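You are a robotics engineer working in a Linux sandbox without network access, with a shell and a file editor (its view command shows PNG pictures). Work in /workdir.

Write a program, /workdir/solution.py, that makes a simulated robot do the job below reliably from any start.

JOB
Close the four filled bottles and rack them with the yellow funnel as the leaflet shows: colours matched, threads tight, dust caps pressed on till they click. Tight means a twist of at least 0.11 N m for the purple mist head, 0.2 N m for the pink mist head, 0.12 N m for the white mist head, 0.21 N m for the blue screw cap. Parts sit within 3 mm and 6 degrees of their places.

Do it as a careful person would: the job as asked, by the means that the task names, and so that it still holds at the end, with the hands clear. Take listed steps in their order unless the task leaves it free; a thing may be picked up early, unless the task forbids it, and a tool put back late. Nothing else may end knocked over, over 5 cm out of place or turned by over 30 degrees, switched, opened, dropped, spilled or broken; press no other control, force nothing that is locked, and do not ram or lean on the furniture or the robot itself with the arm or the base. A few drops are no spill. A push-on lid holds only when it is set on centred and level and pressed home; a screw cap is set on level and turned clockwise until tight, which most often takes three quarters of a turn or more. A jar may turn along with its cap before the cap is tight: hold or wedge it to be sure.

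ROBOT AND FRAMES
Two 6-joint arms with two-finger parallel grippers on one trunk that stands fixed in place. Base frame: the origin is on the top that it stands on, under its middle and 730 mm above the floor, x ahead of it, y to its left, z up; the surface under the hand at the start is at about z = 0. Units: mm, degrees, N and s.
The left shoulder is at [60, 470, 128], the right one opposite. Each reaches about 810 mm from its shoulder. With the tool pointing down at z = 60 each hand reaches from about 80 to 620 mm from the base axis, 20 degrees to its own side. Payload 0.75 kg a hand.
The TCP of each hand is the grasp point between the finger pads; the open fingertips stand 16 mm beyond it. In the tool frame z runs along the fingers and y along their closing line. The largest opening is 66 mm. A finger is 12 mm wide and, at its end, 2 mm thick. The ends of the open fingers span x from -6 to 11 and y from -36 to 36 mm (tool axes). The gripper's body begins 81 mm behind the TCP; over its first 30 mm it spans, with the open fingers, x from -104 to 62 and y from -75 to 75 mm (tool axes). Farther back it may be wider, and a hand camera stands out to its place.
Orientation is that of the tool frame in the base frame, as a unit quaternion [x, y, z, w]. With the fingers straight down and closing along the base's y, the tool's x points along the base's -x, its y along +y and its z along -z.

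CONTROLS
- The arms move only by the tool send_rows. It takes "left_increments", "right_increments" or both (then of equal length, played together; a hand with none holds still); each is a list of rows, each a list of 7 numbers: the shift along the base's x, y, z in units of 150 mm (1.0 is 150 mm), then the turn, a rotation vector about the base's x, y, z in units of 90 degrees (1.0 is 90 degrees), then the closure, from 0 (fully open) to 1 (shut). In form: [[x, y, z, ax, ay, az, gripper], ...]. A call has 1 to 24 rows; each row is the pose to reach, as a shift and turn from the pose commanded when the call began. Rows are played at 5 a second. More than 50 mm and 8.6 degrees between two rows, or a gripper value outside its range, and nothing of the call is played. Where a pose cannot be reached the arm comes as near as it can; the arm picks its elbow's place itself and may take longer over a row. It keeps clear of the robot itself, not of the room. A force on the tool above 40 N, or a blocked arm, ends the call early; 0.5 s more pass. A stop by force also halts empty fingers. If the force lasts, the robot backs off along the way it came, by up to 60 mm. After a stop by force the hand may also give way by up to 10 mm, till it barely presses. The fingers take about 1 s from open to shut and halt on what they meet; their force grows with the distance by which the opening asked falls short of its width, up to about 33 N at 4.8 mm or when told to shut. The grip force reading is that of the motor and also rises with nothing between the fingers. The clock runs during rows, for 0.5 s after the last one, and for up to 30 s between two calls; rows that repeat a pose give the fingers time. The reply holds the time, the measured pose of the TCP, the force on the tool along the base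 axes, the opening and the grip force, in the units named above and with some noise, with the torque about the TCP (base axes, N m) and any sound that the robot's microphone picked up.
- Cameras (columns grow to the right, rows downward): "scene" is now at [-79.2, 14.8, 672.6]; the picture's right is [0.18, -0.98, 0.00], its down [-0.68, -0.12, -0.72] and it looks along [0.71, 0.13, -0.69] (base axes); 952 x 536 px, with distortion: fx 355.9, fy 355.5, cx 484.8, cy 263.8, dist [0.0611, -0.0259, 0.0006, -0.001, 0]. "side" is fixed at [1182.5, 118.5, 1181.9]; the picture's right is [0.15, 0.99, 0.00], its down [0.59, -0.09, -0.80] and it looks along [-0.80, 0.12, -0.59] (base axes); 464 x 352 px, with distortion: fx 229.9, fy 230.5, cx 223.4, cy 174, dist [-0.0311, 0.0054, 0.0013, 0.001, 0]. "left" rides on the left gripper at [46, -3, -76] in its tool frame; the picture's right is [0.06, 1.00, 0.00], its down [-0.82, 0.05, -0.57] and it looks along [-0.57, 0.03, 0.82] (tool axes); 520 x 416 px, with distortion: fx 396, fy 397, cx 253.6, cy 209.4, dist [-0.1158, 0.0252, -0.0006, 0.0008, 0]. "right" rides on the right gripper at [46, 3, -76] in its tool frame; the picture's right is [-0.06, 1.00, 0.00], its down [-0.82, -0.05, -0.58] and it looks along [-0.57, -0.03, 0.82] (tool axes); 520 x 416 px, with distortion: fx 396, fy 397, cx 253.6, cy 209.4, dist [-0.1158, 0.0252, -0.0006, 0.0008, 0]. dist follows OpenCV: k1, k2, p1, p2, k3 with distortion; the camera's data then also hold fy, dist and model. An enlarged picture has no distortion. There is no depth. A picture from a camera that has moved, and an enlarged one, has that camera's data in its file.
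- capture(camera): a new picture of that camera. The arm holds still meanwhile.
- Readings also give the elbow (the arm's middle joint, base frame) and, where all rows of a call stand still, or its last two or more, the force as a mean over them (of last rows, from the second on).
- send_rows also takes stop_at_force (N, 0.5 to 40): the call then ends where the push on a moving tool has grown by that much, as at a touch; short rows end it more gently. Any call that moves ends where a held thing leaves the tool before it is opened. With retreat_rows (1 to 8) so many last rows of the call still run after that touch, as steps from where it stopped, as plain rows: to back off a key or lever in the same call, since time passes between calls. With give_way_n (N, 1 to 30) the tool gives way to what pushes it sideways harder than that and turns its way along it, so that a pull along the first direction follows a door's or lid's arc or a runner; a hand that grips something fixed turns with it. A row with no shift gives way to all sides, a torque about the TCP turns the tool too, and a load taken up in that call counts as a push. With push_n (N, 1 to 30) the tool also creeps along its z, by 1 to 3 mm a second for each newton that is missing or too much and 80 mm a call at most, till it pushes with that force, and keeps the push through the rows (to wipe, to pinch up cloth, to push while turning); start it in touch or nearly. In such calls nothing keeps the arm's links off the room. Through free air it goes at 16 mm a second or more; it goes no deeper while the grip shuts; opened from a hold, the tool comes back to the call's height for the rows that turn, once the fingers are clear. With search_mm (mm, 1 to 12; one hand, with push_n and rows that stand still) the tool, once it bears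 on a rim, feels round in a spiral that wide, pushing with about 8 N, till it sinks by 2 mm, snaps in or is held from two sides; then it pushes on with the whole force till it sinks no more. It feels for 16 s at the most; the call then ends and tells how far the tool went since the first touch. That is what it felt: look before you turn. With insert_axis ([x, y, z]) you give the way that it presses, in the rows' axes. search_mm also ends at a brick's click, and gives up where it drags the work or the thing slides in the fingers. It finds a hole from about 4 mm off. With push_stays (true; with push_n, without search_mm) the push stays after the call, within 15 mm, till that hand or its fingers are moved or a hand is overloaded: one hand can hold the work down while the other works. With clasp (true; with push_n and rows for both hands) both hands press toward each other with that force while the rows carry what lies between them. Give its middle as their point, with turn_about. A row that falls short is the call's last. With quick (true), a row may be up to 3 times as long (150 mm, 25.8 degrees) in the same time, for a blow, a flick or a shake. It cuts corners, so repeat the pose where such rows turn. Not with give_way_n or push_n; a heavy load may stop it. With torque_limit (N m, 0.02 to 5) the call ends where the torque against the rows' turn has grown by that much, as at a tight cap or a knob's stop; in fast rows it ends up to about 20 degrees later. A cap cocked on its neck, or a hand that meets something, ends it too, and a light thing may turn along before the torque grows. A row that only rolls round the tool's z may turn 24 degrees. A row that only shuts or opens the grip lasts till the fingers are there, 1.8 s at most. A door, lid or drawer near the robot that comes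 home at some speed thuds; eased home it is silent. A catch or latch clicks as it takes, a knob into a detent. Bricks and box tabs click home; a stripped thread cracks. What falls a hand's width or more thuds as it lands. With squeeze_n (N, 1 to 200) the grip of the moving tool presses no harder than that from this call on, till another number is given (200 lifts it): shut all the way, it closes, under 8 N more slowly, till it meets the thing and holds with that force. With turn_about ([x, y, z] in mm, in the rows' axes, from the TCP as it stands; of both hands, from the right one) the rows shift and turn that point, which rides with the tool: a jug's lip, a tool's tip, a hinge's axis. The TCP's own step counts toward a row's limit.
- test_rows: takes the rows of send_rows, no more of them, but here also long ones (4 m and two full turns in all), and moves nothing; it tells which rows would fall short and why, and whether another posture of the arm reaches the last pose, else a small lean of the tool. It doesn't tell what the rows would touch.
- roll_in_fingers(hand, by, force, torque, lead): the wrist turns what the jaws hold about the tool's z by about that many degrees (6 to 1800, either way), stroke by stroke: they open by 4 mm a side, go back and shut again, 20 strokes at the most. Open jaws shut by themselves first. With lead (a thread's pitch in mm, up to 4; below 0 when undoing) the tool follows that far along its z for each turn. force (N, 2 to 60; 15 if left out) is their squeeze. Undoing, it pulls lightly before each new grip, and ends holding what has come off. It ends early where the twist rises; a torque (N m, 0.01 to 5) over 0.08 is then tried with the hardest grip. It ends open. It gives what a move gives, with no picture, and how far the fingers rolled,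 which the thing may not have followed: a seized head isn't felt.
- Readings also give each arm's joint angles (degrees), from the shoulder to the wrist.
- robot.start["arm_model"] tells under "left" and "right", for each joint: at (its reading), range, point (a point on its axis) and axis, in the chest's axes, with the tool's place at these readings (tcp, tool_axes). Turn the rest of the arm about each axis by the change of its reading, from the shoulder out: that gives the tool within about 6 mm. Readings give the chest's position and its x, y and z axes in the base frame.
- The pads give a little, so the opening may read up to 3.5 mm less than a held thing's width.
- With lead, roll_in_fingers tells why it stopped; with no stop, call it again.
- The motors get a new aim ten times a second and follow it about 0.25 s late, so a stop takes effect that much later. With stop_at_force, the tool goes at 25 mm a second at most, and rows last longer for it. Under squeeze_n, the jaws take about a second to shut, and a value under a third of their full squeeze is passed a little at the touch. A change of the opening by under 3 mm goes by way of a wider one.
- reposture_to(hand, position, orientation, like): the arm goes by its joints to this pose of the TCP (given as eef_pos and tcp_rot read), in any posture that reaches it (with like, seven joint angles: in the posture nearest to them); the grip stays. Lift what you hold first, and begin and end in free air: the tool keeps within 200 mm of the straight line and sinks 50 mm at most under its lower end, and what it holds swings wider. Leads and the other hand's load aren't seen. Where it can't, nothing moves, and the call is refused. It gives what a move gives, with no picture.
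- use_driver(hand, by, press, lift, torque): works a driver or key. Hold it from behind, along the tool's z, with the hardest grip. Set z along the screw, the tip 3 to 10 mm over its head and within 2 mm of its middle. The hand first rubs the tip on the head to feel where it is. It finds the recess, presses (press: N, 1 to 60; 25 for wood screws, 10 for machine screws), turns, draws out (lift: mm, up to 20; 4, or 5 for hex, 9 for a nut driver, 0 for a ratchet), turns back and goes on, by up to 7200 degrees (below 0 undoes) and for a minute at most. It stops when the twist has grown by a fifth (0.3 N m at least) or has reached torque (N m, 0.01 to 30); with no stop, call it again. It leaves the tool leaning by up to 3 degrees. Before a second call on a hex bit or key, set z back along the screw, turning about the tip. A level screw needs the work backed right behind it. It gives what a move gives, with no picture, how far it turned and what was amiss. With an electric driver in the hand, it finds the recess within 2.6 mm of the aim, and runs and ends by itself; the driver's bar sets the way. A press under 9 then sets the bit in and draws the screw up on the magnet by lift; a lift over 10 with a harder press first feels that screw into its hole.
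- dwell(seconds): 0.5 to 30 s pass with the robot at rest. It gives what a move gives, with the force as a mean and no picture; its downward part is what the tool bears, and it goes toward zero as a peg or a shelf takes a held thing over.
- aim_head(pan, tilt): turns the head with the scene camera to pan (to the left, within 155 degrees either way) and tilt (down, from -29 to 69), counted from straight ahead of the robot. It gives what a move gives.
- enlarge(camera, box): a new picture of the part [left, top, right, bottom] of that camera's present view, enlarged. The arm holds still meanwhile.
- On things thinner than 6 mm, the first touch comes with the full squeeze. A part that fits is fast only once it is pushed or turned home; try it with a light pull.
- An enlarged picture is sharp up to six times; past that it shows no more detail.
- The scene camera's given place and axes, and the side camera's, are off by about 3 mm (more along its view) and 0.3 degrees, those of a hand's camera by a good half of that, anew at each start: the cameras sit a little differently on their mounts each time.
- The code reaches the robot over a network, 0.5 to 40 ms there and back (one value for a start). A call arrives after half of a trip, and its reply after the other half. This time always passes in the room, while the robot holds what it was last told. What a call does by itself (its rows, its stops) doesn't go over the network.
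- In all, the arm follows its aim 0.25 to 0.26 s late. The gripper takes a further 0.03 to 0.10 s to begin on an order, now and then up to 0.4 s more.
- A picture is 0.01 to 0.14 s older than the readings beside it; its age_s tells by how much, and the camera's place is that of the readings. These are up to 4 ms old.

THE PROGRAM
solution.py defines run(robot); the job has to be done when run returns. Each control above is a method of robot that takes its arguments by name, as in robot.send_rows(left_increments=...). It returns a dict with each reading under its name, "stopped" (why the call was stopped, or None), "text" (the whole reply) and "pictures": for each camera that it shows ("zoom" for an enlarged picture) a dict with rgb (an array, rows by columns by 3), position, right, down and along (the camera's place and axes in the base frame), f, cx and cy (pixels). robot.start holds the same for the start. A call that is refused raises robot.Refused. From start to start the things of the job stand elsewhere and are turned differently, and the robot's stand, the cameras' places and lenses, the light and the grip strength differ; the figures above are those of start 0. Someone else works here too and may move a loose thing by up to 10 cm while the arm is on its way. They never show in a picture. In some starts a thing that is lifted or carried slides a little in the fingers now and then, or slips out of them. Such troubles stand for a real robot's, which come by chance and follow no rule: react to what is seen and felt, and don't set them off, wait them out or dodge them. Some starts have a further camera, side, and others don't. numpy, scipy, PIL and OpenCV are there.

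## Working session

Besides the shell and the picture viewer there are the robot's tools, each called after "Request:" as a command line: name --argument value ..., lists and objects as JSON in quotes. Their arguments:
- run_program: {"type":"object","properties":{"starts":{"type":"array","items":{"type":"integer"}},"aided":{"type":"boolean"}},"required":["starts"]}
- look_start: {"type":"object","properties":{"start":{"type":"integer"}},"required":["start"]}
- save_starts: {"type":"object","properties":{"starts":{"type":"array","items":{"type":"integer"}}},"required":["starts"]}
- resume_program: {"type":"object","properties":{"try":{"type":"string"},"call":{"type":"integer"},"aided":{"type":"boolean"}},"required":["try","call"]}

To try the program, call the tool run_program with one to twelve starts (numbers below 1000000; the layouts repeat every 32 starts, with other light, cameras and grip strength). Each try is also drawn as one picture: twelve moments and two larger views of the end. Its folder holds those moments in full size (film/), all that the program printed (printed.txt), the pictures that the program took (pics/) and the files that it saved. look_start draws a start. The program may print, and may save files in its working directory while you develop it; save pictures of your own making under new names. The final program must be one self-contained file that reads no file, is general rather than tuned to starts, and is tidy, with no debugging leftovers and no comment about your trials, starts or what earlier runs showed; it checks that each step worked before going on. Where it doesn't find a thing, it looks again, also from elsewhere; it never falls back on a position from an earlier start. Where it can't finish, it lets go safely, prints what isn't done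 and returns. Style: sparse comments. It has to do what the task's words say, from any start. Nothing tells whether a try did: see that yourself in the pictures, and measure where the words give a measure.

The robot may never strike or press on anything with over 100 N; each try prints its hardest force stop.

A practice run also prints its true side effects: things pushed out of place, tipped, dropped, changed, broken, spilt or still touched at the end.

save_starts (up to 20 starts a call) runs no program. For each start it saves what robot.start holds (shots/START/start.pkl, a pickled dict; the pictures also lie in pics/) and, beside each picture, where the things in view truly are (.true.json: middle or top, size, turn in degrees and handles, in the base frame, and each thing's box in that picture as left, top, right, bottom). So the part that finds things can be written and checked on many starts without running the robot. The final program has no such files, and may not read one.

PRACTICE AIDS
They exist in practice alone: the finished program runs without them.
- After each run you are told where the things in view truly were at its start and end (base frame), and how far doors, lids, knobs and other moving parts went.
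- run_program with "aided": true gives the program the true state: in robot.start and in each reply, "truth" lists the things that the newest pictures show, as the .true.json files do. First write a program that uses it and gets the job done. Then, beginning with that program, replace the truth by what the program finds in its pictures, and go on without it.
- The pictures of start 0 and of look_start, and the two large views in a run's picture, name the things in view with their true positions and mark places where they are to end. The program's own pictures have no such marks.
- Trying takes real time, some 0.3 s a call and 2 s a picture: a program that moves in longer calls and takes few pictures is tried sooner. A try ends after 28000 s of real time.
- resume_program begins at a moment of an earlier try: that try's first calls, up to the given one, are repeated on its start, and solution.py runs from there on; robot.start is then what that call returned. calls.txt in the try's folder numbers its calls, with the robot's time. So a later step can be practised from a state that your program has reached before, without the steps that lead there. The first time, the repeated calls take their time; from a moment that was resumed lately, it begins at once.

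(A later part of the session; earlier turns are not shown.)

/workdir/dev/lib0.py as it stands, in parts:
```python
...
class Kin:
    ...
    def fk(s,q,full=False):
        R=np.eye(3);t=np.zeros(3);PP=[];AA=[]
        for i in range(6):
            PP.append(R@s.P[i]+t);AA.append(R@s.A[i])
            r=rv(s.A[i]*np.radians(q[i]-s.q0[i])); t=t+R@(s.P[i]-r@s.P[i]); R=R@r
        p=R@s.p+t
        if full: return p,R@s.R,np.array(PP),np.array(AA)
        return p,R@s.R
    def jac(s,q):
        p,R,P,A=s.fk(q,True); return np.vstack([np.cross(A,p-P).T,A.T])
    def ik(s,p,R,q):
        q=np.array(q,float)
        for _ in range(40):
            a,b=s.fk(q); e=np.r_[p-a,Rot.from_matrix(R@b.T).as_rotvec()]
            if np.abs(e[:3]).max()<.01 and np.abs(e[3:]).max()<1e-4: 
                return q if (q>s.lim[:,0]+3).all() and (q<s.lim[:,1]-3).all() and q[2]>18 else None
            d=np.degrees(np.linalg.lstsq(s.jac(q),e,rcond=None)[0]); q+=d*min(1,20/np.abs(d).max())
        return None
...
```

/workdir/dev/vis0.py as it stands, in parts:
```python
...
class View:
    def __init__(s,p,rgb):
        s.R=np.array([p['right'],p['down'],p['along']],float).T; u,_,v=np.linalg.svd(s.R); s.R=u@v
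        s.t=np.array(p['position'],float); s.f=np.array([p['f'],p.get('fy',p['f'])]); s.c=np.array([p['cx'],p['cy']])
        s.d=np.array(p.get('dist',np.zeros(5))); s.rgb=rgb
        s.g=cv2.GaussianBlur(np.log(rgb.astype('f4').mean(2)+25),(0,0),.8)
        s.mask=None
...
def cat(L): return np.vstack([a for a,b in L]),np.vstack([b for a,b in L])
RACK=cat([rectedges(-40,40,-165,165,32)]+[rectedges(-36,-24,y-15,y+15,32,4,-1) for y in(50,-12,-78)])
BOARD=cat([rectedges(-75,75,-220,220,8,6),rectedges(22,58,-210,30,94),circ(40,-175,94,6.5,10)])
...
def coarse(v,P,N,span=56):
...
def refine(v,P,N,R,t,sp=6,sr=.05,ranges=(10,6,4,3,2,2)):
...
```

Request:
run_program --starts '[5,30]'

```text
start 5: the program ran to its end; ended at 112 s after 230 calls; force stops 0; side effects: none; picture: runs/006_start5/film.png
truly, at the start (base frame, mm): yellow funnel middle [479.0, -184.0, 30.0], turned 12.0 degrees; purple-banded bottle middle [476.0, 68.0, 46.0], turned 157.0 degrees; pink-banded bottle middle [500.0, -81.0, 46.0], turned -158.0 degrees; white-banded bottle middle [306.0, 66.0, 55.0], turned -143.0 degrees; refill bottle middle [334.0, -170.0, 78.0], turned -103.0 degrees; purple mist head middle [405.0, -195.0, 74.0], turned -90.0 degrees; purple dust cap middle [367.0, -267.0, 19.0], turned 0.0 degrees; pink mist head middle [405.0, -250.0, 74.0], turned -90.0 degrees; white mist head middle [405.0, -140.0, 74.0], turned -90.0 degrees; white dust cap middle [333.0, -319.0, 19.0], turned -6.0 degrees; blue screw cap middle [436.0, -359.0, 13.0], turned -175.0 degrees; green spray button middle [330.0, 370.0, 109.0], slid to -0.0 (shut 0.0, open 5.0); green spray head middle [330.0, 370.0, 77.0], turned -120.0 degrees; lab beaker middle [480.0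, 520.0, 48.0], turned -160.0 degrees; purple spray button middle [339.0, -473.0, 107.0], slid to -0.0 (shut 0.0, open 5.0); green-topped spray bottle middle [330.0, 370.0, 47.0], turned -120.0 degrees
truly, at the end (base frame, mm): yellow funnel middle [479.0, -184.0, 30.0], turned 12.0 degrees; purple-banded bottle middle [476.0, 68.0, 46.0], turned 157.0 degrees; pink-banded bottle middle [500.0, -81.0, 46.0], turned -158.0 degrees; white-banded bottle middle [306.0, 66.0, 55.0], turned -143.0 degrees; refill bottle middle [334.0, -170.0, 78.0], turned -103.0 degrees; purple mist head middle [405.0, -195.0, 74.0], turned -90.0 degrees; purple dust cap middle [367.0, -267.0, 19.0], turned 0.0 degrees; pink mist head middle [405.0, -250.0, 74.0], turned -90.0 degrees; white mist head middle [405.0, -140.0, 74.0], turned -90.0 degrees; white dust cap middle [333.0, -319.0, 19.0], turned -6.0 degrees; blue screw cap middle [436.0, -359.0, 13.0], turned -175.0 degrees; green spray button middle [330.0, 370.0, 109.0], slid to -0.0 (shut 0.0, open 5.0); green spray head middle [330.0, 370.0, 77.0], turned -120.0 degrees; blue spray button middle [220.0, 350.0, 107.0], slid to -0.0 (shut 0.0, open 5.0); blue spray head middle [220.0, 350.0, 75.0], turned 0.0 degrees; bottle rack middle [210.0, -140.0, 16.0], turned -90.0 degrees
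truly, parts that move: green spray button slides from 0 (shut) to 5 (open) mm: -0 at the start, -0 to -0 on the way, -0 at the end; purple spray button slides from 0 (shut) to 5 (open) mm: -0 at the start, -0 to -0 on the way, -0 at the end; blue spray button slides from 0 (shut) to 5 (open) mm: -0 at the start, -0 to -0 on the way, -0 at the end

start 30: the program ran to its end; ended at 114 s after 230 calls; force stops 0; side effects: none; picture: runs/006_start30/film.png
truly, at the start (base frame, mm): yellow funnel middle [498.0, -261.0, 30.0], turned -78.0 degrees; purple-banded bottle middle [494.0, -174.0, 46.0], turned 178.0 degrees; pink-banded bottle middle [180.0, 122.0, 46.0], turned 109.0 degrees; white-banded bottle middle [499.0, 39.0, 47.0], turned 135.0 degrees; refill bottle middle [367.0, 7.0, 78.0], turned 140.0 degrees; purple mist head middle [405.0, -195.0, 74.0], turned -90.0 degrees; pink mist head middle [405.0, -250.0, 74.0], turned -90.0 degrees; pink dust cap middle [350.0, -214.0, 19.0], turned -40.0 degrees; white mist head middle [405.0, -140.0, 74.0], turned -90.0 degrees; blue screw cap middle [235.0, 114.0, 8.0], turned -75.0 degrees; flip lid of the solution bottle middle [444.0, -489.0, 163.0], turned to -0.0 degrees (shut 0.0, open 150.0); teal cap middle [444.0, -489.0, 153.0], turned 160.0 degrees; purple spray button middle [339.0, -473.0, 107.0], slid to -0.0 (shut 0.0, open 5.0); pink spray button middle [282.0, -482.0, 107.0], slid to -0.0 (shut 0.0, open 5.0); purple spray head middle [339.0, -473.0, 75.0], turned -30.0 degrees; pink spray head middle [282.0, -482.0, 75.0], turned -140.0 degrees
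truly, at the end (base frame, mm): yellow funnel middle [498.0, -261.0, 30.0], turned -78.0 degrees; purple-banded bottle middle [494.0, -174.0, 46.0], turned 178.0 degrees; pink-banded bottle middle [180.0, 122.0, 46.0], turned 109.0 degrees; white-banded bottle middle [499.0, 39.0, 47.0], turned 135.0 degrees; refill bottle middle [367.0, 7.0, 78.0], turned 140.0 degrees; purple mist head middle [405.0, -195.0, 74.0], turned -90.0 degrees; purple dust cap middle [278.0, -334.0, 10.0], turned -89.0 degrees; pink mist head middle [405.0, -250.0, 74.0], turned -90.0 degrees; pink dust cap middle [350.0, -214.0, 19.0], turned -40.0 degrees; white mist head middle [405.0, -140.0, 74.0], turned -90.0 degrees; white dust cap middle [346.0, -135.0, 19.0], turned -10.0 degrees; blue screw cap middle [235.0, 114.0, 8.0], turned -75.0 degrees; green spray button middle [330.0, 370.0, 109.0], slid to -0.0 (shut 0.0, open 5.0); green spray head middle [330.0, 370.0, 77.0], turned -120.0 degrees; blue spray button middle [220.0, 350.0, 107.0], slid to -0.0 (shut 0.0, open 5.0); blue spray head middle [220.0, 350.0, 75.0], turned 0.0 degrees
truly, parts that move: flip lid of the solution bottle turns from 0 (shut) to 150 (open) degrees: -0 at the start, -0 to -0 on the way, -0 at the end; purple spray button slides from 0 (shut) to 5 (open) mm: -0 at the start, -0 to -0 on the way, -0 at the end; pink spray button slides from 0 (shut) to 5 (open) mm: -0 at the start, -0 to -0 on the way, -0 at the end; green spray button slides from 0 (shut) to 5 (open) mm: -0 at the start, -0 to -0 on the way, -0 at the end; blue spray button slides from 0 (shut) to 5 (open) mm: -0 at the start, -0 to -0 on the way, -0 at the end; dip tube of the green head turns from -32 (shut) to 32 (open) degrees: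 -0.1 at the start, -0.1 to -0.1 on the way, -0.1 at the end
```

```bash
cd /workdir; cat > dev/cal5.py <<'E'
import sys; sys.path.insert(0,'dev')
from vis0 import *
from lib0 import *
import matplotlib
E
python3 -c "import matplotlib" ; python3 -c "import torch"; python3 -c "import sklearn"; python3 -c "import numba"; which gcc g++ cc; pip list 2>/dev/null
```

```text
Traceback (most recent call last):
  File "<string>", line 1, in <module>
    import matplotlib
ModuleNotFoundError: No module named 'matplotlib'
Traceback (most recent call last):
  File "<string>", line 1, in <module>
    import torch
ModuleNotFoundError: No module named 'torch'
Traceback (most recent call last):
  File "<string>", line 1, in <module>
    import sklearn
ModuleNotFoundError: No module named 'sklearn'
Traceback (most recent call last):
  File "<string>", line 1, in <module>
    import numba
ModuleNotFoundError: No module named 'numba'
which: no gcc in (/usr/local/sbin:/usr/local/bin:/usr/sbin:/usr/bin:/sbin:/bin)
which: no g++ in (/usr/local/sbin:/usr/local/bin:/usr/sbin:/usr/bin:/sbin:/bin)
which: no cc in (/usr/local/sbin:/usr/local/bin:/usr/sbin:/usr/bin:/sbin:/bin)
```

```bash
cd /workdir; cat > dev/cal5.py <<'E'
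import sys; sys.path.insert(0,'dev')
from vis0 import *
from lib0 import *
from scipy.optimize import least_squares
np.set_printoptions(suppress=True,linewidth=220,precision=2)
P,N=cat([(RACK[0]+(210,-140,0),RACK[1]),(BOARD[0]+(365,-140,0),BOARD[1])])
for s in (5,30):
    st,L=pickle.load(open(f'runs/006_start{s}/log.pkl','rb')); K=Kin(st['arm_model']['right'])
    J=[e for e in L if e[0]=='j']; C=[e for e in L if e[0]=='cap']; dR=None; rows=[]
    for j,e in zip(J,C):
        im=cv2.imread(f'runs/006_start{s}/'+e[2]); v=View(e[3]['pictures']['right'],im[:,:,::-1])
        v.mask=cv2.dilate(cv2.morphologyEx((im.max(2)<40).astype('u1'),cv2.MORPH_OPEN,np.ones((15,15))),np.ones((9,9))).astype('f4')
        v.mask[:90]=0; v.mask[:,170:340]=0
        if dR is None: R=coarse(v,P,N);t=v.t
        else: R=dR@v.R;t=v.t+dt
        v.g=cv2.GaussianBlur(im.astype('f4').mean(2)/130,(0,0),.7)
        R,t,H,n,m,med=refine(v,P,N,R,t,sp=15); dR=R@v.R.T; dt=t-v.t
        r=e[4]; Rt=Rot.from_quat(r['right_tcp_rot']).as_matrix()
        if not rows: tc=Rt.T@(v.t-r['right_eef_pos']); Rc=Rt.T@v.R
        f=lambda R,t:K.ik(t-R@Rc.T@tc,R@Rc.T,j[3])
        a,b=f(R,t),f(v.R,v.t)
        rows.append((j[1],j[2],b-j[3],a-b,np.array(r['right_mean force']),np.array(r['right_torque']),K.jac(b),H,R,t,b))
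    pickle.dump(rows,open(f'dev/hy{s}.pkl','wb'))
    for jj in range(6):
        D=[r for r in rows if r[0]==jj]; print('start',s,'joint',jj)
        print(' cmd    ',np.array([r[1] for r in D]))
        print(' rd-cmd ',np.array([r[2][jj] for r in D]))
        out=[]; ref=D[1][3]
        for r in D:
            Jc=r[6].copy(); p,Rr=K.fk(r[10]); Jc[:3]+=np.cross(Jc[3:].T,Rr@tc).T
            Hq=np.radians(1)**2*Jc.T@r[7]@Jc; W=np.diag([100.]*6); W[jj,jj]=1e-3
            out.append(np.linalg.solve(Hq+W,Hq@(r[3]-ref))[jj])
        print(' tru-rd ',np.array(out))
E
time python3 dev/cal5.py
```

```text
Traceback (most recent call last):
  File "/workdir/dev/cal5.py", line 22, in <module>
    rows.append((j[1],j[2],b-j[3],a-b,np.array(r['right_mean force']),np.array(r['right_torque']),K.jac(b),H,R,t,b))
                                               ~^^^^^^^^^^^^^^^^^^^^
KeyError: 'right_mean force'

real	0m1.955s
user	0m1.713s
sys	0m0.242s
```

```bash
cd /workdir; sed -i "s/right_mean force/right_wrist_force/" dev/cal5.py; time python3 dev/cal5.py
```

```text
start 5 joint 0
 cmd     [ 2.   4.   3.3  2.6  1.9  1.2  0.5 -0.2 -0.9 -1.6 -3.  -2.3 -1.6 -0.9 -0.2  0.5  1.2  2.   0. ]
 rd-cmd  [-0.32 -0.37  0.03 -0.04  0.18 -0.14  0.15 -0.04  0.07  0.24  0.16 -0.09 -0.04 -0.08 -0.1  -0.26  0.02 -0.19  0.46]
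 tru-rd  [-0.04  0.    0.11  0.01  0.02  0.    0.01  0.03  0.05  0.03  0.04  0.03 -0.03 -0.    0.01 -0.    0.02 -0.04  0.03]
start 5 joint 1
 cmd     [ 2.   4.   3.3  2.6  1.9  1.2  0.5 -0.2 -0.9 -1.6 -3.  -2.3 -1.6 -0.9 -0.2  0.5  1.2  2.   0. ]
 rd-cmd  [-1.25 -1.17 -0.4   0.32  1.02  1.18  1.28  1.56  1.26  1.25  1.36  0.64 -0.07 -0.77 -0.78 -0.57 -0.81 -0.6   1.39]
 tru-rd  [-0.04  0.    0.    0.02  0.02  0.01  0.03  0.03  0.04  0.04  0.02  0.02  0.01  0.   -0.02  0.02 -0.   -0.03  0.01]
start 5 joint 2
 cmd     [ 2.   4.   3.3  2.6  1.9  1.2  0.5 -0.2 -0.9 -1.6 -3.  -2.3 -1.6 -0.9 -0.2  0.5  1.2  2.   0. ]
 rd-cmd  [-0.5  -0.4   0.23  0.63  0.53  0.56  0.44  0.75  0.59  0.57  0.51 -0.19 -0.24 -0.11 -0.09 -0.12 -0.22 -0.27  0.38]
 tru-rd  [ 0.12 -0.    0.07  0.06  0.05  0.13  0.1   0.11  0.09  0.08  0.04 -0.01  0.03  0.08  0.05  0.04  0.04  0.06  0.16]
start 5 joint 3
 cmd     [ 2.   4.   3.3  2.6  1.9  1.2  0.5 -0.2 -0.9 -1.6 -3.  -2.3 -1.6 -0.9 -0.2  0.5  1.2  2.   0. ]
 rd-cmd  [-0.08 -0.03  0.15  0.07  0.03  0.03  0.27  0.21  0.21  0.19  0.19 -0.17  0.05  0.06  0.05  0.01 -0.03 -0.15  0.33]
 tru-rd  [-0.04 -0.    0.01  0.05  0.05  0.04  0.04  0.04  0.01  0.01  0.01  0.01  0.01  0.01  0.05  0.02  0.04 -0.02  0.17]
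start 5 joint 4
 cmd     [ 2.   4.   3.3  2.6  1.9  1.2  0.5 -0.2 -0.9 -1.6 -3.  -2.3 -1.6 -0.9 -0.2  0.5  1.2  2.   0. ]
 rd-cmd  [-0.33 -0.32  0.35  0.52  0.21  0.23  0.11  0.12  0.1   0.58  0.28 -0.26 -0.52 -0.26 -0.32 -0.32 -0.26 -0.63  0.04]
 tru-rd  [ 0.02  0.   -0.    0.01  0.15  0.04  0.07  0.11  0.11  0.07  0.25  0.17  0.14  0.1   0.08  0.01  0.06 -0.02  0.04]
start 5 joint 5
 cmd     [ 2.   4.   3.3  2.6  1.9  1.2  0.5 -0.2 -0.9 -1.6 -3.  -2.3 -1.6 -0.9 -0.2  0.5  1.2  2.   0. ]
 rd-cmd  [-0.08 -0.32  0.39  0.09  0.58  0.37  0.47  0.04  0.52  0.4   0.41 -0.29 -0.2  -0.25 -0.07 -0.23 -0.27 -0.04  0.18]
 tru-rd  [-0.04  0.    0.    0.01 -0.01 -0.03 -0.06 -0.04 -0.06  0.08 -0.01 -0.03 -0.05 -0.07 -0.03 -0.06 -0.07 -0.05  0.06]
start 30 joint 0
 cmd     [ 2.   4.   3.3  2.6  1.9  1.2  0.5 -0.2 -0.9 -1.6 -3.  -2.3 -1.6 -0.9 -0.2  0.5  1.2  2.   0. ]
 rd-cmd  [ 0.1  -0.02  0.53  0.46  0.43  0.44  0.43  0.39  0.47  0.37  0.33 -0.02 -0.08 -0.04 -0.04 -0.07  0.02  0.02  0.57]
 tru-rd  [0.04 0.   0.01 0.02 0.02 0.02 0.04 0.06 0.03 0.06 0.08 0.06 0.07 0.06 0.04 0.04 0.04 0.02 0.04]
start 30 joint 1
 cmd     [ 2.   4.   3.3  2.6  1.9  1.2  0.5 -0.2 -0.9 -1.6 -3.  -2.3 -1.6 -0.9 -0.2  0.5  1.2  2.   0. ]
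 rd-cmd  [-0.24 -0.56  0.2   0.9   1.59  1.46  1.63  1.45  1.65  1.33  1.68  0.96  0.25 -0.36 -0.29 -0.21 -0.32 -0.3   1.71]
 tru-rd  [ 0.03  0.   -0.02 -0.01 -0.    0.02  0.04  0.06  0.07  0.09  0.12  0.09  0.08  0.09  0.07  0.04  0.01  0.02  0.03]
start 30 joint 2
 cmd     [ 2.   4.   3.3  2.6  1.9  1.2  0.5 -0.2 -0.9 -1.6 -3.  -2.3 -1.6 -0.9 -0.2  0.5  1.2  2.   0. ]
 rd-cmd  [-0.67 -0.78 -0.11 -0.17 -0.07  0.19  0.18  0.33  0.18  0.37 -0.04 -0.5  -0.43 -0.62 -0.7  -0.78 -0.57 -0.74  0.33]
 tru-rd  [ 0.04 -0.    0.02  0.01  0.07  0.03 -0.01  0.02  0.01 -0.02 -0.03 -0.05 -0.03  0.01  0.    0.01 -0.03  0.    0.01]
start 30 joint 3
 cmd     [ 2.   4.   3.3  2.6  1.9  1.2  0.5 -0.2 -0.9 -1.6 -3.  -2.3 -1.6 -0.9 -0.2  0.5  1.2  2.   0. ]
 rd-cmd  [-0.5  -0.41 -0.41 -0.37 -0.43 -0.41 -0.43 -0.51 -0.04 -0.06 -0.25 -0.65 -0.6  -0.57 -0.61 -0.65 -0.76 -0.31 -0.14]
 tru-rd  [-0.03 -0.   -0.01 -0.05 -0.02 -0.07 -0.06 -0.04 -0.04  0.   -0.07 -0.11 -0.05 -0.07 -0.04 -0.04 -0.05 -0.04 -0.06]
start 30 joint 4
 cmd     [ 2.   4.   3.3  2.6  1.9  1.2  0.5 -0.2 -0.9 -1.6 -3.  -2.3 -1.6 -0.9 -0.2  0.5  1.2  2.   0. ]
 rd-cmd  [-0.42 -0.58  0.11  0.42  0.2   0.45  0.13  0.38  0.18  0.42  0.39 -0.19 -0.32 -0.46 -0.13 -0.26 -0.32 -0.29  0.25]
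 tru-rd  [ 0.    0.    0.01  0.01 -0.02 -0.02 -0.01 -0.01 -0.03  0.03 -0.04  0.07  0.05 -0.   -0.01 -0.01 -0.03 -0.01 -0.02]
start 30 joint 5
 cmd     [ 2.   4.   3.3  2.6  1.9  1.2  0.5 -0.2 -0.9 -1.6 -3.  -2.3 -1.6 -0.9 -0.2  0.5  1.2  2.   0. ]
 rd-cmd  [ 0.28  0.2   0.58  0.46  0.24  0.43  0.39  0.5   0.41  0.27  0.4   0.09  0.06  0.16 -0.14  0.02  0.26 -0.18  0.49]
 tru-rd  [-0.01  0.    0.01 -0.02 -0.03  0.    0.    0.01  0.02  0.03  0.01  0.02  0.    0.01 -0.02  0.01 -0.01 -0.    0.02]
real	0m16.048s
user	0m16.051s
sys	0m0.217s
```

```bash
cd /workdir
mkdir -p src; cat > src/00_head.py <<'E'
"""Racks and closes four bottles in the leaflet's order. Units: mm, radians, N."""
import cv2
import numpy as np
from scipy.spatial.transform import Rotation

UP = np.array([0.0, 0.0, 1.0])
DOWN = np.diag([-1.0, 1.0, -1.0])
rad = np.radians


class Trouble(Exception):
    """A step did not work."""


def norm(v):
    return np.linalg.norm(v, axis=-1)


def unit(v):
    v = np.asarray(v, float)
    return v / (norm(v)[..., None] + 1e-12)


def vec(*v):
    return np.array(v, float)


def flip(R):
    return np.swapaxes(R, -1, -2)


def apply(R, v):
    return (R @ np.asarray(v, float)[..., None])[..., 0]


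def turn(w):
    w = np.array(w, float)
    return Rotation.from_rotvec(w.reshape(-1, 3)).as_matrix().reshape(w.shape + (3,))


def turn_of(R):
    return Rotation.from_matrix(R.reshape(-1, 3, 3)).as_rotvec().reshape(R.shape[:-1])


def about(axis, angle):
    angle = np.asarray(angle, float)
    i, j = (axis + 1) % 3, (axis + 2) % 3
    R = np.zeros(angle.shape + (3, 3))
    R[..., axis, axis] = 1
    R[..., i, i] = R[..., j, j] = np.cos(angle)
    R[..., j, i] = np.sin(angle)
    R[..., i, j] = -R[..., j, i]
    return R


def swing(a, b):
    """The least rotation that takes direction a to direction b."""
    w = np.cross(a, b)
    return turn(unit(w) * np.arctan2(norm(w), np.sum(a * b, -1))[..., None])


def angle_between(a, b):
    return np.degrees(np.arccos(np.clip(np.sum(unit(a) * unit(b), -1), -1, 1)))


E
cat > src/10_arm.py <<'E'
# ---------------------------------------------------------------- arms

JOINTS = [0, 1, 3, 4, 5, 6]
STICTION = rad([0.2, 1.0, 0.45, 0.15, 0.35, 0.25])
# Expected size of each error: joint zeros, sag, camera place and turn, shoulder place and tilt, links.
ERROR_SIZE = np.r_[rad([2, 2, 2, 4, 3, 4]), rad([0.15, 0.3, 1, 1]), [1.5] * 3, rad([0.2] * 3),
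                   4, 4, 1, rad([0.2, 0.2]), 0.5, 0.5]


class Arm:
    """Kinematics of one arm, with the errors of its readings learnt from its camera."""

    def __init__(self, name, start):
        self.name = name
        model = start["arm_model"][name]
        point, axis = np.array(model["point"])[JOINTS], np.array(model["axis"])[JOINTS]
        at = rad(model["at"])[JOINTS]
        self.shoulder = point[1] + start["chest position"]
        self.upper = np.linalg.norm(point[2] - point[1])
        self.fore = np.linalg.norm(point[4] - point[2])
        self.hand = np.linalg.norm(model["tcp"] - point[4])
        self.crank = np.arccos((point[2] - point[1])[2] / self.upper)
        self.crank *= np.sign(np.cross(UP, point[2] - point[1]) @ axis[1])
        self.crank -= at[1]
        self.limits = rad(model["range"])[JOINTS]
        self.errors = np.zeros(len(ERROR_SIZE))
        self.doubt = np.diag(ERROR_SIZE ** 2)
        self.sightings = []
        self.mounts = []
        self.closure = 0.0
        self.read(start)
        self.command = self.q.copy()
        self.note_mount(start["pictures"][name])

    def read(self, reply):
        self.read_p = np.array(reply[self.name + "_eef_pos"], float)
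        self.read_R = Rotation.from_quat(reply[self.name + "_tcp_rot"]).as_matrix()
        self.q = self.solve(self.read_p, self.read_R)[0]
        self.gap = reply[self.name + "_finger_gap"]

    def note_mount(self, picture):
        axes = np.array([picture["right"], picture["down"], picture["along"]]).T
        self.mounts.append((self.read_R.T @ (picture["position"] - self.read_p), self.read_R.T @ axes))
        self.mount_p = np.mean([m[0] for m in self.mounts], 0)
        self.mount_R = Rotation.from_matrix([m[1] for m in self.mounts]).mean().as_matrix()

    def chain(self, q, longer=np.zeros(2)):
        """Tool place and axes, elbow, wrist and the six joint axes for ideal joints."""
        R0 = about(2, q[..., 0])
        upper = apply(R0 @ about(1, q[..., 1] + self.crank), UP) * (self.upper + longer[..., :1])
        R2 = R0 @ about(1, q[..., 1] + q[..., 2])
        elbow = self.shoulder + upper
        wrist = elbow + R2[..., 2] * (self.fore + longer[..., 1:])
        R3 = R2 @ about(2, q[..., 3])
        R = R3 @ about(1, q[..., 4]) @ about(2, q[..., 5])
        axes = np.stack([R0[..., 2], R0[..., 1], R0[..., 1], R2[..., 2], R3[..., 1], R[..., 2]], -2)
        return wrist + R[..., 2] * self.hand, R, elbow, wrist, axes

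    def solve(self, p, R):
        """Ideal joints for a tool pose, and how far (radians) they stay inside their limits."""
        w = p - R[..., 2] * self.hand - self.shoulder
        reach = (np.sum(w * w, -1) - self.upper ** 2 - self.fore ** 2) / (2 * self.upper * self.fore)
        bend = np.arccos(np.clip(reach, -1, 1))
        q0 = np.arctan2(w[..., 1], w[..., 0])
        q1 = (np.arctan2(norm(w[..., :2]), w[..., 2]) - self.crank
              - np.arctan2(self.fore * np.sin(bend), self.upper + self.fore * np.cos(bend)))
        q2 = bend + self.crank
        M = flip(about(2, q0) @ about(1, q1 + q2)) @ R
        q = np.stack([q0, q1, q2, np.arctan2(M[..., 1, 2], M[..., 0, 2]),
                      np.arccos(np.clip(M[..., 2, 2], -1, 1)), np.arctan2(M[..., 2, 1], -M[..., 2, 0])], -1)
        room = np.minimum(q - self.limits[:, 0], self.limits[:, 1] - q).min(-1)
        return q, np.minimum(np.minimum(room, q[..., 4] - rad(15)), bend - rad(14))

    def moments(self, q):
        """Rough gravity torques on shoulder, elbow, forearm roll and wrist."""
        p, R, elbow, wrist, axes = self.chain(q)
        weights = [(8, (self.shoulder + elbow) / 2), (8.5, (elbow + wrist) / 2), (8.5, p + apply(R, [0, 0, -100]))]
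        out = []
        for j, pivot, first in (1, self.shoulder, 0), (2, elbow, 1), (3, wrist, 2), (4, wrist, 2):
            out.append(sum(w * np.sum(np.cross(UP, c - pivot) * axes[..., j, :], -1) for w, c in weights[first:]))
        return np.stack(out, -1) / 1000

    def true(self, q, errors=None):
        """Where the tool really is when the joints read q."""
        e = self.errors if errors is None else errors
        sag = np.insert(e[..., 6:10] * (self.moments(q) - [4.5, 3.5, 0, 0]), [0, 4], 0, -1)
        p, R = self.chain(q + e[..., :6] + sag, e[..., 21:23])[:2]
        lean = turn(np.insert(e[..., 19:21], 2, 0, -1))
        return self.shoulder + e[..., 16:19] + apply(lean, p - self.shoulder), lean @ R

    def camera(self, q, errors=None):
        e = self.errors if errors is None else errors
        p, R = self.true(q, e)
        return p + apply(R, self.mount_p + e[..., 10:13]), R @ turn(e[..., 13:16]) @ self.mount_R

    def pose(self):
        return self.true(self.q)

    def joints_for(self, p, R):
        """Readings at which the tool really is at this pose, and the room left to the limits."""
        aim_p, aim_R = p, R
        for _ in range(4):
            q, room = self.solve(aim_p, aim_R)
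            got_p, got_R = self.true(q)
            aim_p, aim_R = self.chain(q)[:2]
            aim_p, aim_R = aim_p + p - got_p, R @ flip(got_R) @ aim_R
        q, room = self.solve(aim_p, aim_R)
        return q, np.where(norm(self.true(q)[0] - p) < 1, room, -1)

    def camera_slopes(self, q):
        steps = np.diag(ERROR_SIZE * 1e-2)[:, None]
        p, R = self.camera(q)
        dp, dR = self.camera(q, self.errors + steps)
        slopes = np.concatenate([dp - p, turn_of(dR @ flip(R))], -1) / (ERROR_SIZE * 1e-2)[:, None, None]
        return p, R, slopes.transpose(1, 2, 0)

    def camera_doubt(self):
        J = self.camera_slopes(self.q[None])[2][0]
        return J @ self.doubt @ J.T

    def learn(self, p, R, information):
        """Refits the errors with one more measured camera pose."""
        slop = np.diag([0.3 ** 2] * 3 + [rad(0.06) ** 2] * 3)
        weight = np.linalg.solve(np.eye(6) + information @ slop, information)
        self.sightings.append((self.q, p, R, weight))
        q, seen_p, seen_R, weights = (np.array(v) for v in zip(*self.sightings))
        prior = np.diag(ERROR_SIZE ** -2.0)
        for step in range(5):
            p, R, J = self.camera_slopes(q)
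            miss = np.concatenate([seen_p - p, turn_of(seen_R @ flip(R))], -1)
            misfit = np.einsum("ni,nij,nj->n", miss, weights, miss)
            if step < 2:
                misfit[-1] = 0
            JW = flip(J) @ (weights / (1 + misfit / 20)[:, None, None])
            self.doubt = np.linalg.inv((JW @ J).sum(0) + prior)
            self.errors = self.errors + self.doubt @ (apply(JW, miss).sum(0) - prior @ self.errors)


E
cat > src/20_view.py <<'E'
# ---------------------------------------------------------------- pictures and landmarks

class View:
    """A picture with its camera's pose; R has the columns right, down and along."""

    def __init__(self, picture):
        self.rgb = np.asarray(picture["rgb"])
        self.p = np.array(picture["position"], float)
        self.R = Rotation.from_matrix(np.array([picture["right"], picture["down"], picture["along"]]).T).as_matrix()
        self.f = vec(picture["f"], picture.get("fy", picture["f"]))
        self.c = vec(picture["cx"], picture["cy"]) - 0.5
        self.dist = np.array(picture.get("dist", np.zeros(5)), float)
        self.size = vec(*self.rgb.shape[1::-1])
        self.grey = cv2.GaussianBlur(self.rgb.astype("f4").mean(2), (0, 0), 0.7)
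        self.blocked = np.zeros(self.rgb.shape[:2], "f4")

    def pixel(self, X, p=None, R=None):
        Y = (X - (self.p if p is None else p)) @ (self.R if R is None else R)
        x, y = np.moveaxis(np.clip(Y[..., :2] / np.maximum(Y[..., 2:], 1), -1.6, 1.6), -1, 0)
        k1, k2, p1, p2 = self.dist[:4]
        r = x * x + y * y
        k = 1 + k1 * r + k2 * r * r
        return np.stack([x * k + 2 * p1 * x * y + p2 * (r + 2 * x * x),
                         y * k + p1 * (r + 2 * y * y) + 2 * p2 * x * y], -1) * self.f + self.c

    def ray(self, u):
        K = np.array([[self.f[0], 0, self.c[0]], [0, self.f[1], self.c[1]], [0, 0, 1]])
        x = cv2.undistortPoints(np.reshape(u, (-1, 1, 2)).astype(float), K, self.dist)[:, 0]
        return unit(np.c_[x, np.ones(len(x))] @ self.R.T).reshape(np.shape(u)[:-1] + (3,))

    def at_height(self, u, z):
        d = self.ray(u)
        return self.p + d * ((z - self.p[2]) / np.minimum(d[..., 2], -1e-3))[..., None]

    def sees(self, u):
        return sample(self.blocked, u, 1.0) < 0.01


def sample(image, u, outside=np.nan):
    flat = u.reshape(-1, 2).astype("f4")
    count = len(flat)
    flat = np.concatenate([flat, np.zeros((-count % 512 + 512, 2), "f4")]).reshape(-1, 512, 2)
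    out = cv2.remap(image, flat, None, cv2.INTER_LINEAR, borderMode=cv2.BORDER_CONSTANT, borderValue=(outside,) * 4)
    return out.reshape((-1,) + image.shape[2:])[:count].reshape(u.shape[:-1] + image.shape[2:])


def outline(x0, x1, y0, y1, z, step=5, bright=1):
    """Edge samples of a level rectangle: point, direction to the bright side, direction along."""
    out = []
    for x in np.arange(x0 + step / 2, x1, step):
        out += [((x, y0, z), (0, bright, 0), (1, 0, 0)), ((x, y1, z), (0, -bright, 0), (1, 0, 0))]
    for y in np.arange(y0 + step / 2, y1, step):
        out += [((x0, y, z), (bright, 0, 0), (0, 1, 0)), ((x1, y, z), (-bright, 0, 0), (0, 1, 0))]
    return np.array(out, float)


class Fixture:
    """A rigid landmark that stands on the table: its edges and boxes in its own frame."""

    def __init__(self, edges, boxes):
        self.own_edges = np.concatenate(edges)
        self.boxes = [(vec(*b[::2]), vec(*b[1::2])) for b in boxes]
        self.place(np.zeros(3))

    def place(self, pose):
        self.pose = pose
        self.p, self.R = vec(pose[0], pose[1], 0), about(2, pose[2])
        self.edges = self.own_edges @ self.R.T
        self.edges[:, 0] += self.p

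    def point(self, *own):
        return self.p + self.R @ vec(*own)

    def own(self, X):
        return (X - self.p) @ self.R

    def distance(self, X):
        X = self.own(X)
        gaps = [np.maximum(lo - X, X - hi) for lo, hi in self.boxes]
        return np.min([norm(np.maximum(g, 0)) + np.minimum(g.max(-1), 0) for g in gaps], 0)

    def hides(self, X, eye, margin=0.0):
        X = self.own(X)
        d = self.own(eye) - X + 1e-9
        hidden = np.zeros(X.shape[:-1], bool)
        for lo, hi in self.boxes:
            a, b = (lo - margin - X) / d, (hi + margin - X) / d
            enter, leave = np.minimum(a, b).max(-1), np.maximum(a, b).min(-1)
            hidden |= (enter < leave) & (leave > 0) & (enter < 1)
        return hidden


def make_rack():
    labels = [outline(-36, -24, y - 15, y + 15, 32, 4, -1) for y in (50, -12, -78)]
    return Fixture([outline(-40, 40, -165, 165, 32)] + labels, [(-40, 40, -165, 165, 0, 32)])


def make_board():
    edges = [outline(-74.5, 74.5, -219.7, 219.7, 7.4, 6), outline(22, 58, -210, 30, 93.8)]
    return Fixture(edges, [(-75, 75, -220, 220, 0, 8), (22, 58, -210, 30, 82, 94),
                           (22, 58, 22, 30, 0, 82), (22, 58, -210, -202, 0, 82)])


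def edge_normals(view, edges, p=None, R=None):
    X, bright, along = edges[:, 0], edges[:, 1], edges[:, 2]
    u = view.pixel(X, p, R)
    n = unit((view.pixel(X + along, p, R) - u)[:, ::-1] * (1, -1))
    return u, n * np.sign(np.sum((view.pixel(X + bright, p, R) - u) * n, 1))[:, None]


def peak(slope, steps, reach, cap):
    """Offset and height of the best peak in each row of slope."""
    slope = np.nan_to_num(slope, nan=1e6)
    is_peak = (slope[:, 1:-1] >= slope[:, 2:]) & (slope[:, 1:-1] > slope[:, :-2]) & (slope[:, 1:-1] < 1e5)
    worth = np.minimum(slope, cap)[:, 1:-1] * np.exp(-0.5 * (steps[1:-1] / reach) ** 2)
    i = np.argmax(np.where(is_peak, worth, -1), 1) + 1
    rows = np.arange(len(slope))
    a, b, c = slope[rows, i - 1], slope[rows, i], slope[rows, i + 1]
    shift = np.clip(0.5 * (a - c) / np.minimum(a - 2 * b + c, -1e-6), -1, 1)
    return steps[i] + shift * (steps[1] - steps[0]), np.where(is_peak[rows, i - 1], b, 0)


def edge_offsets(view, u, n, reach):
    steps = np.arange(-reach - 1, reach + 1.01, 0.5)
    profile = sample(view.grey, u[:, None] + n[:, None] * steps[:, None])
    level = np.nan_to_num(profile, nan=255).mean(1, keepdims=True) + 20
    offset, height = peak((profile[:, 2:] - profile[:, :-2]) / level, steps[1:-1], reach, 0.2)
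    return offset, (height > 0.025) & view.sees(u + n * offset[:, None])


def robust_step(J, offset, scale, prior, pull, noise):
    step = np.zeros(J.shape[1])
    for _ in range(6):
        miss = offset - J @ step
        JW = J.T / (1 + (miss / scale) ** 2) ** 2 / noise ** 2
        step = np.linalg.solve(JW @ J + prior, JW @ offset + prior @ pull)
    return step, JW @ J, miss


def gradients(grey, blur):
    soft = cv2.GaussianBlur(np.log(grey + 25), (0, 0), blur)
    return np.dstack([cv2.Sobel(soft, cv2.CV_32F, 1, 0), cv2.Sobel(soft, cv2.CV_32F, 0, 1)]) / 8


def search_turn(view, edges):
    """The turn of the camera, up to some degrees, that best lays the edges on the picture."""
    slope = gradients(view.grey, 2) * (1 - view.blocked[..., None])
    u, n = edge_normals(view, edges)
    near = np.flatnonzero((u > -60).all(1) & (u < view.size + 60).all(1))[::3]
    grid = rad(np.arange(-8, 8.1, 0.6))
    best = -1, view.R
    for roll in rad(np.arange(-9, 9.1, 1.5)):
        R = view.R @ turn([(x, y, roll) for x in grid for y in grid])
        score = np.clip(np.sum(sample(slope, view.pixel(edges[near, 0], None, R), 0) * n[near], 2), -0.02, 0.04).sum(1)
        if score.max() > best[0]:
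            best = score.max(), R[score.argmax()]
    return best[1]


def locate_camera(view, edges, doubt, reaches):
    """Moves the view's camera till the edges fit; gives the information gained and how many fit."""
    prior, moved = np.linalg.inv(doubt), np.zeros(6)
    for reach in reaches:
        u, n = edge_normals(view, edges)
        offset, good = edge_offsets(view, u, n, reach)
        steps = np.diag([0.1] * 3 + [1e-3] * 3)
        shifted = view.pixel(edges[good, 0], view.p + steps[:, None, :3], turn(steps[:, 3:]) @ view.R)
        J = np.sum((shifted - u[good]) * n[good], 2).T / np.diag(steps)
        step, information, miss = robust_step(J, offset[good], reach / 4, prior, -moved, 1.0)
        moved += step
        view.p, view.R = view.p + step[:3], turn(step[3:]) @ view.R
    return information, np.sum(np.abs(miss) < 0.6), view.sees(u).sum()


def search_fixture(view, fixture, z):
    """Coarse pose of a fixture from its edges at about height z, anywhere within the arms' reach."""
    cell = 2.5
    x, y = np.meshgrid(np.arange(-100, 850, cell), np.arange(-750, 750, cell), indexing="ij")
    flat = sample(view.grey, view.pixel(np.stack([x, y, np.full_like(x, z)], -1)), 0)
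    slope = gradients(flat, 1.2)
    slope = slope / np.maximum(norm(slope)[..., None], 0.04)
    edges = fixture.own_edges[np.abs(fixture.own_edges[:, 0, 2] - z) < 2]
    best = -1, None
    for yaw in rad(np.arange(-30, 30.1, 1.5)):
        turned = edges @ about(2, yaw).T
        pattern = np.zeros((201, 201, 2), "f4")
        i, j = (np.round(turned[:, 0, :2] / cell).astype(int) + 100).T
        pattern[i, j] = turned[:, 1, 1::-1]
        score = cv2.matchTemplate(slope, pattern, cv2.TM_CCORR) / len(edges)
        i, j = np.unravel_index(score.argmax(), score.shape)
        if score[i, j] > best[0]:
            best = score[i, j], vec(x[i + 100, 0], y[0, j + 100], yaw)
    return best


def fit_fixtures(view, fixtures, reaches, camera_size=(3, rad(0.3))):
    """Refines the fixtures' poses and the camera together; gives the share of each one's edges that fit."""
    sizes = np.r_[[camera_size[0]] * 3, [camera_size[1]] * 3, [20, 20, 0.2] * len(fixtures)]
    owner = np.concatenate([[k] * len(f.edges) for k, f in enumerate(fixtures)])
    moved = np.zeros(len(sizes))
    for reach in reaches:
        edges = np.concatenate([f.edges for f in fixtures])
        X = edges[:, 0]
        u, n = edge_normals(view, edges)
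        offset, good = edge_offsets(view, u, n, reach)
        columns = [view.pixel(X, view.p + e[:3], turn(e[3:]) @ view.R) for e in np.diag(sizes[:6] * 0.01)]
        for k, f in enumerate(fixtures):
            for shift in (0.2, 0, 0), (0, 0.2, 0), np.cross(UP, X - f.p) * 0.002:
                columns.append(view.pixel(X + (owner == k)[:, None] * shift))
        J = np.sum((np.array(columns) - u) * n, 2).T / (sizes * 0.01)
        step, _, miss = robust_step(J[good], offset[good], reach / 4, np.diag(sizes ** -2.0), -moved, 1.0)
        moved += step
        view.p, view.R = view.p + step[:3], turn(step[3:6]) @ view.R
        for k, f in enumerate(fixtures):
            f.place(f.pose + step[6 + 3 * k:9 + 3 * k])
    return [np.sum((np.abs(miss) < 0.8) & (owner[good] == k)) / len(f.edges) for k, f in enumerate(fixtures)]


E
cat > build.sh <<'E'
#!/bin/bash
cd /workdir; cat src/[0-8]*.py ${@:-src/99_run.py} > solution.py; cat src/[0-8]*.py > dev/core.py; python3 -m py_compile solution.py
E
chmod +x build.sh; cat src/[0-8]*.py > dev/core.py; cat > dev/t1.py <<'E'
import sys,time; sys.path.insert(0,'dev')
from core import *
import pickle
np.set_printoptions(suppress=True,linewidth=200,precision=2)
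for s in range(0,32,3):
    d=pickle.load(open(f'shots/{s}/start.pkl','rb'))
    for h in('left','right'):
        a=Arm(h,d); print(a.shoulder,round(a.upper,2),round(a.fore,2),round(a.hand,2),np.degrees(a.crank).round(2),np.degrees(a.q)-np.array(d[h+'_joint angles'])[JOINTS]*([-1,1,1,-1,1,-1] if h=='left' else 1),a.mount_p,end=' | ' if h=='left' else '\n')
for s in (5,20,24,30):
    st,L=pickle.load(open(f'runs/005_start{s}/log.pkl','rb'))
    e=[e for e in L if e[0]=='cap'][5]; p=e[3]['pictures']['zoom']; p['rgb']=cv2.imread(f'runs/005_start{s}/'+e[2])[:,:,::-1]; v=View(p)
    t=time.time();F=[make_rack(),make_board()]
    for f,z in zip(F,(32,7.4)): sc,ps=search_fixture(v,f,z); f.place(ps); print(sc,ps)
    p0=v.p;R0=v.R
    print(fit_fixtures(v,F,(8,5,3,2,2)),F[0].pose*[1,1,57.3],F[1].pose*[1,1,57.3],v.p-p0,np.degrees(turn_of(v.R@R0.T)),time.time()-t)
E
python3 dev/t1.py
```

```text
[ 59.8 470.1 128.1] 305.89 299.99 199.83 11.23 [-0.    0.13 -0.2   0.09  0.08  0.06] [ 46.29  -3.02 -75.78] | [  59.8 -469.9  128.1] 305.85 299.95 199.81 11.23 [-0.11 -0.09  0.04  0.02 -0.17 -0.02] [ 46.51   2.93 -76.35]
[ 60.  470.  127.8] 305.92 299.92 199.71 11.23 [ 0.08  0.16 -0.42 -0.11  0.23 -0.06] [ 46.55  -3.49 -75.45] | [  60.  -470.   127.8] 305.94 299.98 199.71 11.21 [ 0.09  0.01 -0.04 -0.1   0.08  0.05] [ 46.31   2.59 -76.16]
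[ 60.1 469.9 128.1] 305.91 300.01 199.71 11.21 [ 0.06 -0.04  0.02  0.01 -0.12  0.08] [ 46.51  -2.65 -75.74] | [  60.1 -470.1  128.1] 305.89 300.03 199.81 11.23 [ 0.01 -0.16  0.17 -0.02 -0.15  0.09] [ 46.21   2.69 -76.44]
[ 60.  470.  128.2] 305.85 300.0 199.82 11.21 [ 0.05 -0.82  1.63 -0.   -0.95  0.06] [ 46.25  -2.38 -75.56] | [  60.  -470.   128.2] 305.91 299.93 199.81 11.23 [ 0.07 -0.02  0.07 -0.02 -0.08  0.15] [ 46.16   2.54 -76.34]
[ 60.1 469.9 128. ] 305.88 300.01 199.71 11.23 [-0.03 -0.9   1.73 -0.02 -0.97  0.04] [ 46.14  -2.38 -75.25] | [  60.1 -470.1  128. ] 305.91 299.97 199.81 11.23 [ 0.1  -0.09  0.1  -0.07 -0.15  0.21] [ 46.62   2.55 -76.25]
[ 60.  470.1 127.9] 305.88 300.01 199.71 11.23 [ 0.    0.01 -0.03 -0.02 -0.12 -0.11] [ 46.05  -3.14 -75.64] | [  60.  -469.9  127.9] 305.91 300.01 199.71 11.23 [ 0.08  0.01 -0.08 -0.17  0.12  0.14] [ 46.36   2.49 -75.75]
[ 60.  470.  128.1] 305.84 299.97 199.71 11.23 [-0.07  0.01 -0.01  0.01 -0.03 -0.07] [ 46.71  -1.85 -75.53] | [  60.  -470.   128.1] 305.94 299.94 199.71 11.23 [ 0.03 -0.09  0.13  0.03 -0.18  0.01] [ 46.31   2.64 -76.24]
[ 60.  470.  128.1] 305.88 300.03 199.71 11.23 [-0.09 -0.02  0.    0.03 -0.01 -0.11] [ 46.05  -3.2  -75.26] | [  60.  -470.   128.1] 305.87 300.03 199.71 11.22 [-0.03 -0.02 -0.02  0.02  0.01  0.06] [ 46.66   2.85 -75.84]
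[ 60.2 470.  128.1] 305.85 299.98 199.71 11.24 [-0.02 -0.07  0.01  0.01 -0.06 -0.11] [ 46.56  -2.95 -75.54] | [  60.2 -470.   128.1] 305.88 300.04 199.71 11.22 [ 0.02 -0.09  0.14 -0.08 -0.01  0.09] [ 46.41   3.14 -76.05]
[ 60. 470. 128.] 305.85 300.03 199.82 11.21 [-0.03 -0.17  0.37  0.01 -0.27 -0.02] [ 46.21  -3.19 -75.58] | [  60. -470.  128.] 305.87 300.03 199.81 11.23 [-0.   -0.06  0.06  0.01  0.    0.09] [ 46.51   2.89 -76.14]
[ 60.2 469.9 127.9] 305.84 300.0 199.81 11.23 [-0.   -0.03 -0.01  0.02 -0.08  0.06] [ 46.44  -3.32 -75.75] | [  60.2 -470.1  127.9] 305.87 299.99 199.81 11.23 [ 0.08 -0.05  0.02 -0.06  0.01  0.11] [ 46.33   2.87 -76.04]
0.7682123 [ 210.  -137.5    0. ]
0.8405469 [ 360.  -137.5    0. ]
[np.float64(1.0), np.float64(0.8660130718954249)] [ 209.98 -142.38   -0.1 ] [ 364.78 -142.68   -0.06] [-0.11  0.23  5.15] [-0.22  0.04  0.01] 3.009216070175171
0.75840133 [ 210. -145.    0.]
0.89511865 [ 360. -145.    0.]
[np.float64(1.0), np.float64(0.9150326797385621)] [ 206.51 -142.21   -0.09] [ 361.31 -142.67   -0.03] [ 0.05 -0.12  2.12] [ 0.12  0.17 -0.01] 2.7419052124023438
0.7794391 [ 210. -135.    0.]
0.8772375 [ 357.5 -130.     0. ]
[np.float64(1.0), np.float64(0.8856209150326797)] [ 210.37 -137.75   -0.03] [ 364.96 -137.78   -0.  ] [-0.18  0.24  4.5 ] [-0.34 -0.04  0.01] 2.417086124420166
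0.78417546 [ 220. -140.    0.]
0.8823411 [ 370. -145.    0.]
[np.float64(1.0), np.float64(0.9052287581699346)] [ 211.23 -140.02   -0.11] [ 365.71 -140.46   -0.03] [ 0.29 -0.1  -0.72] [ 0.06  0.37 -0.  ] 2.413252115249634
```

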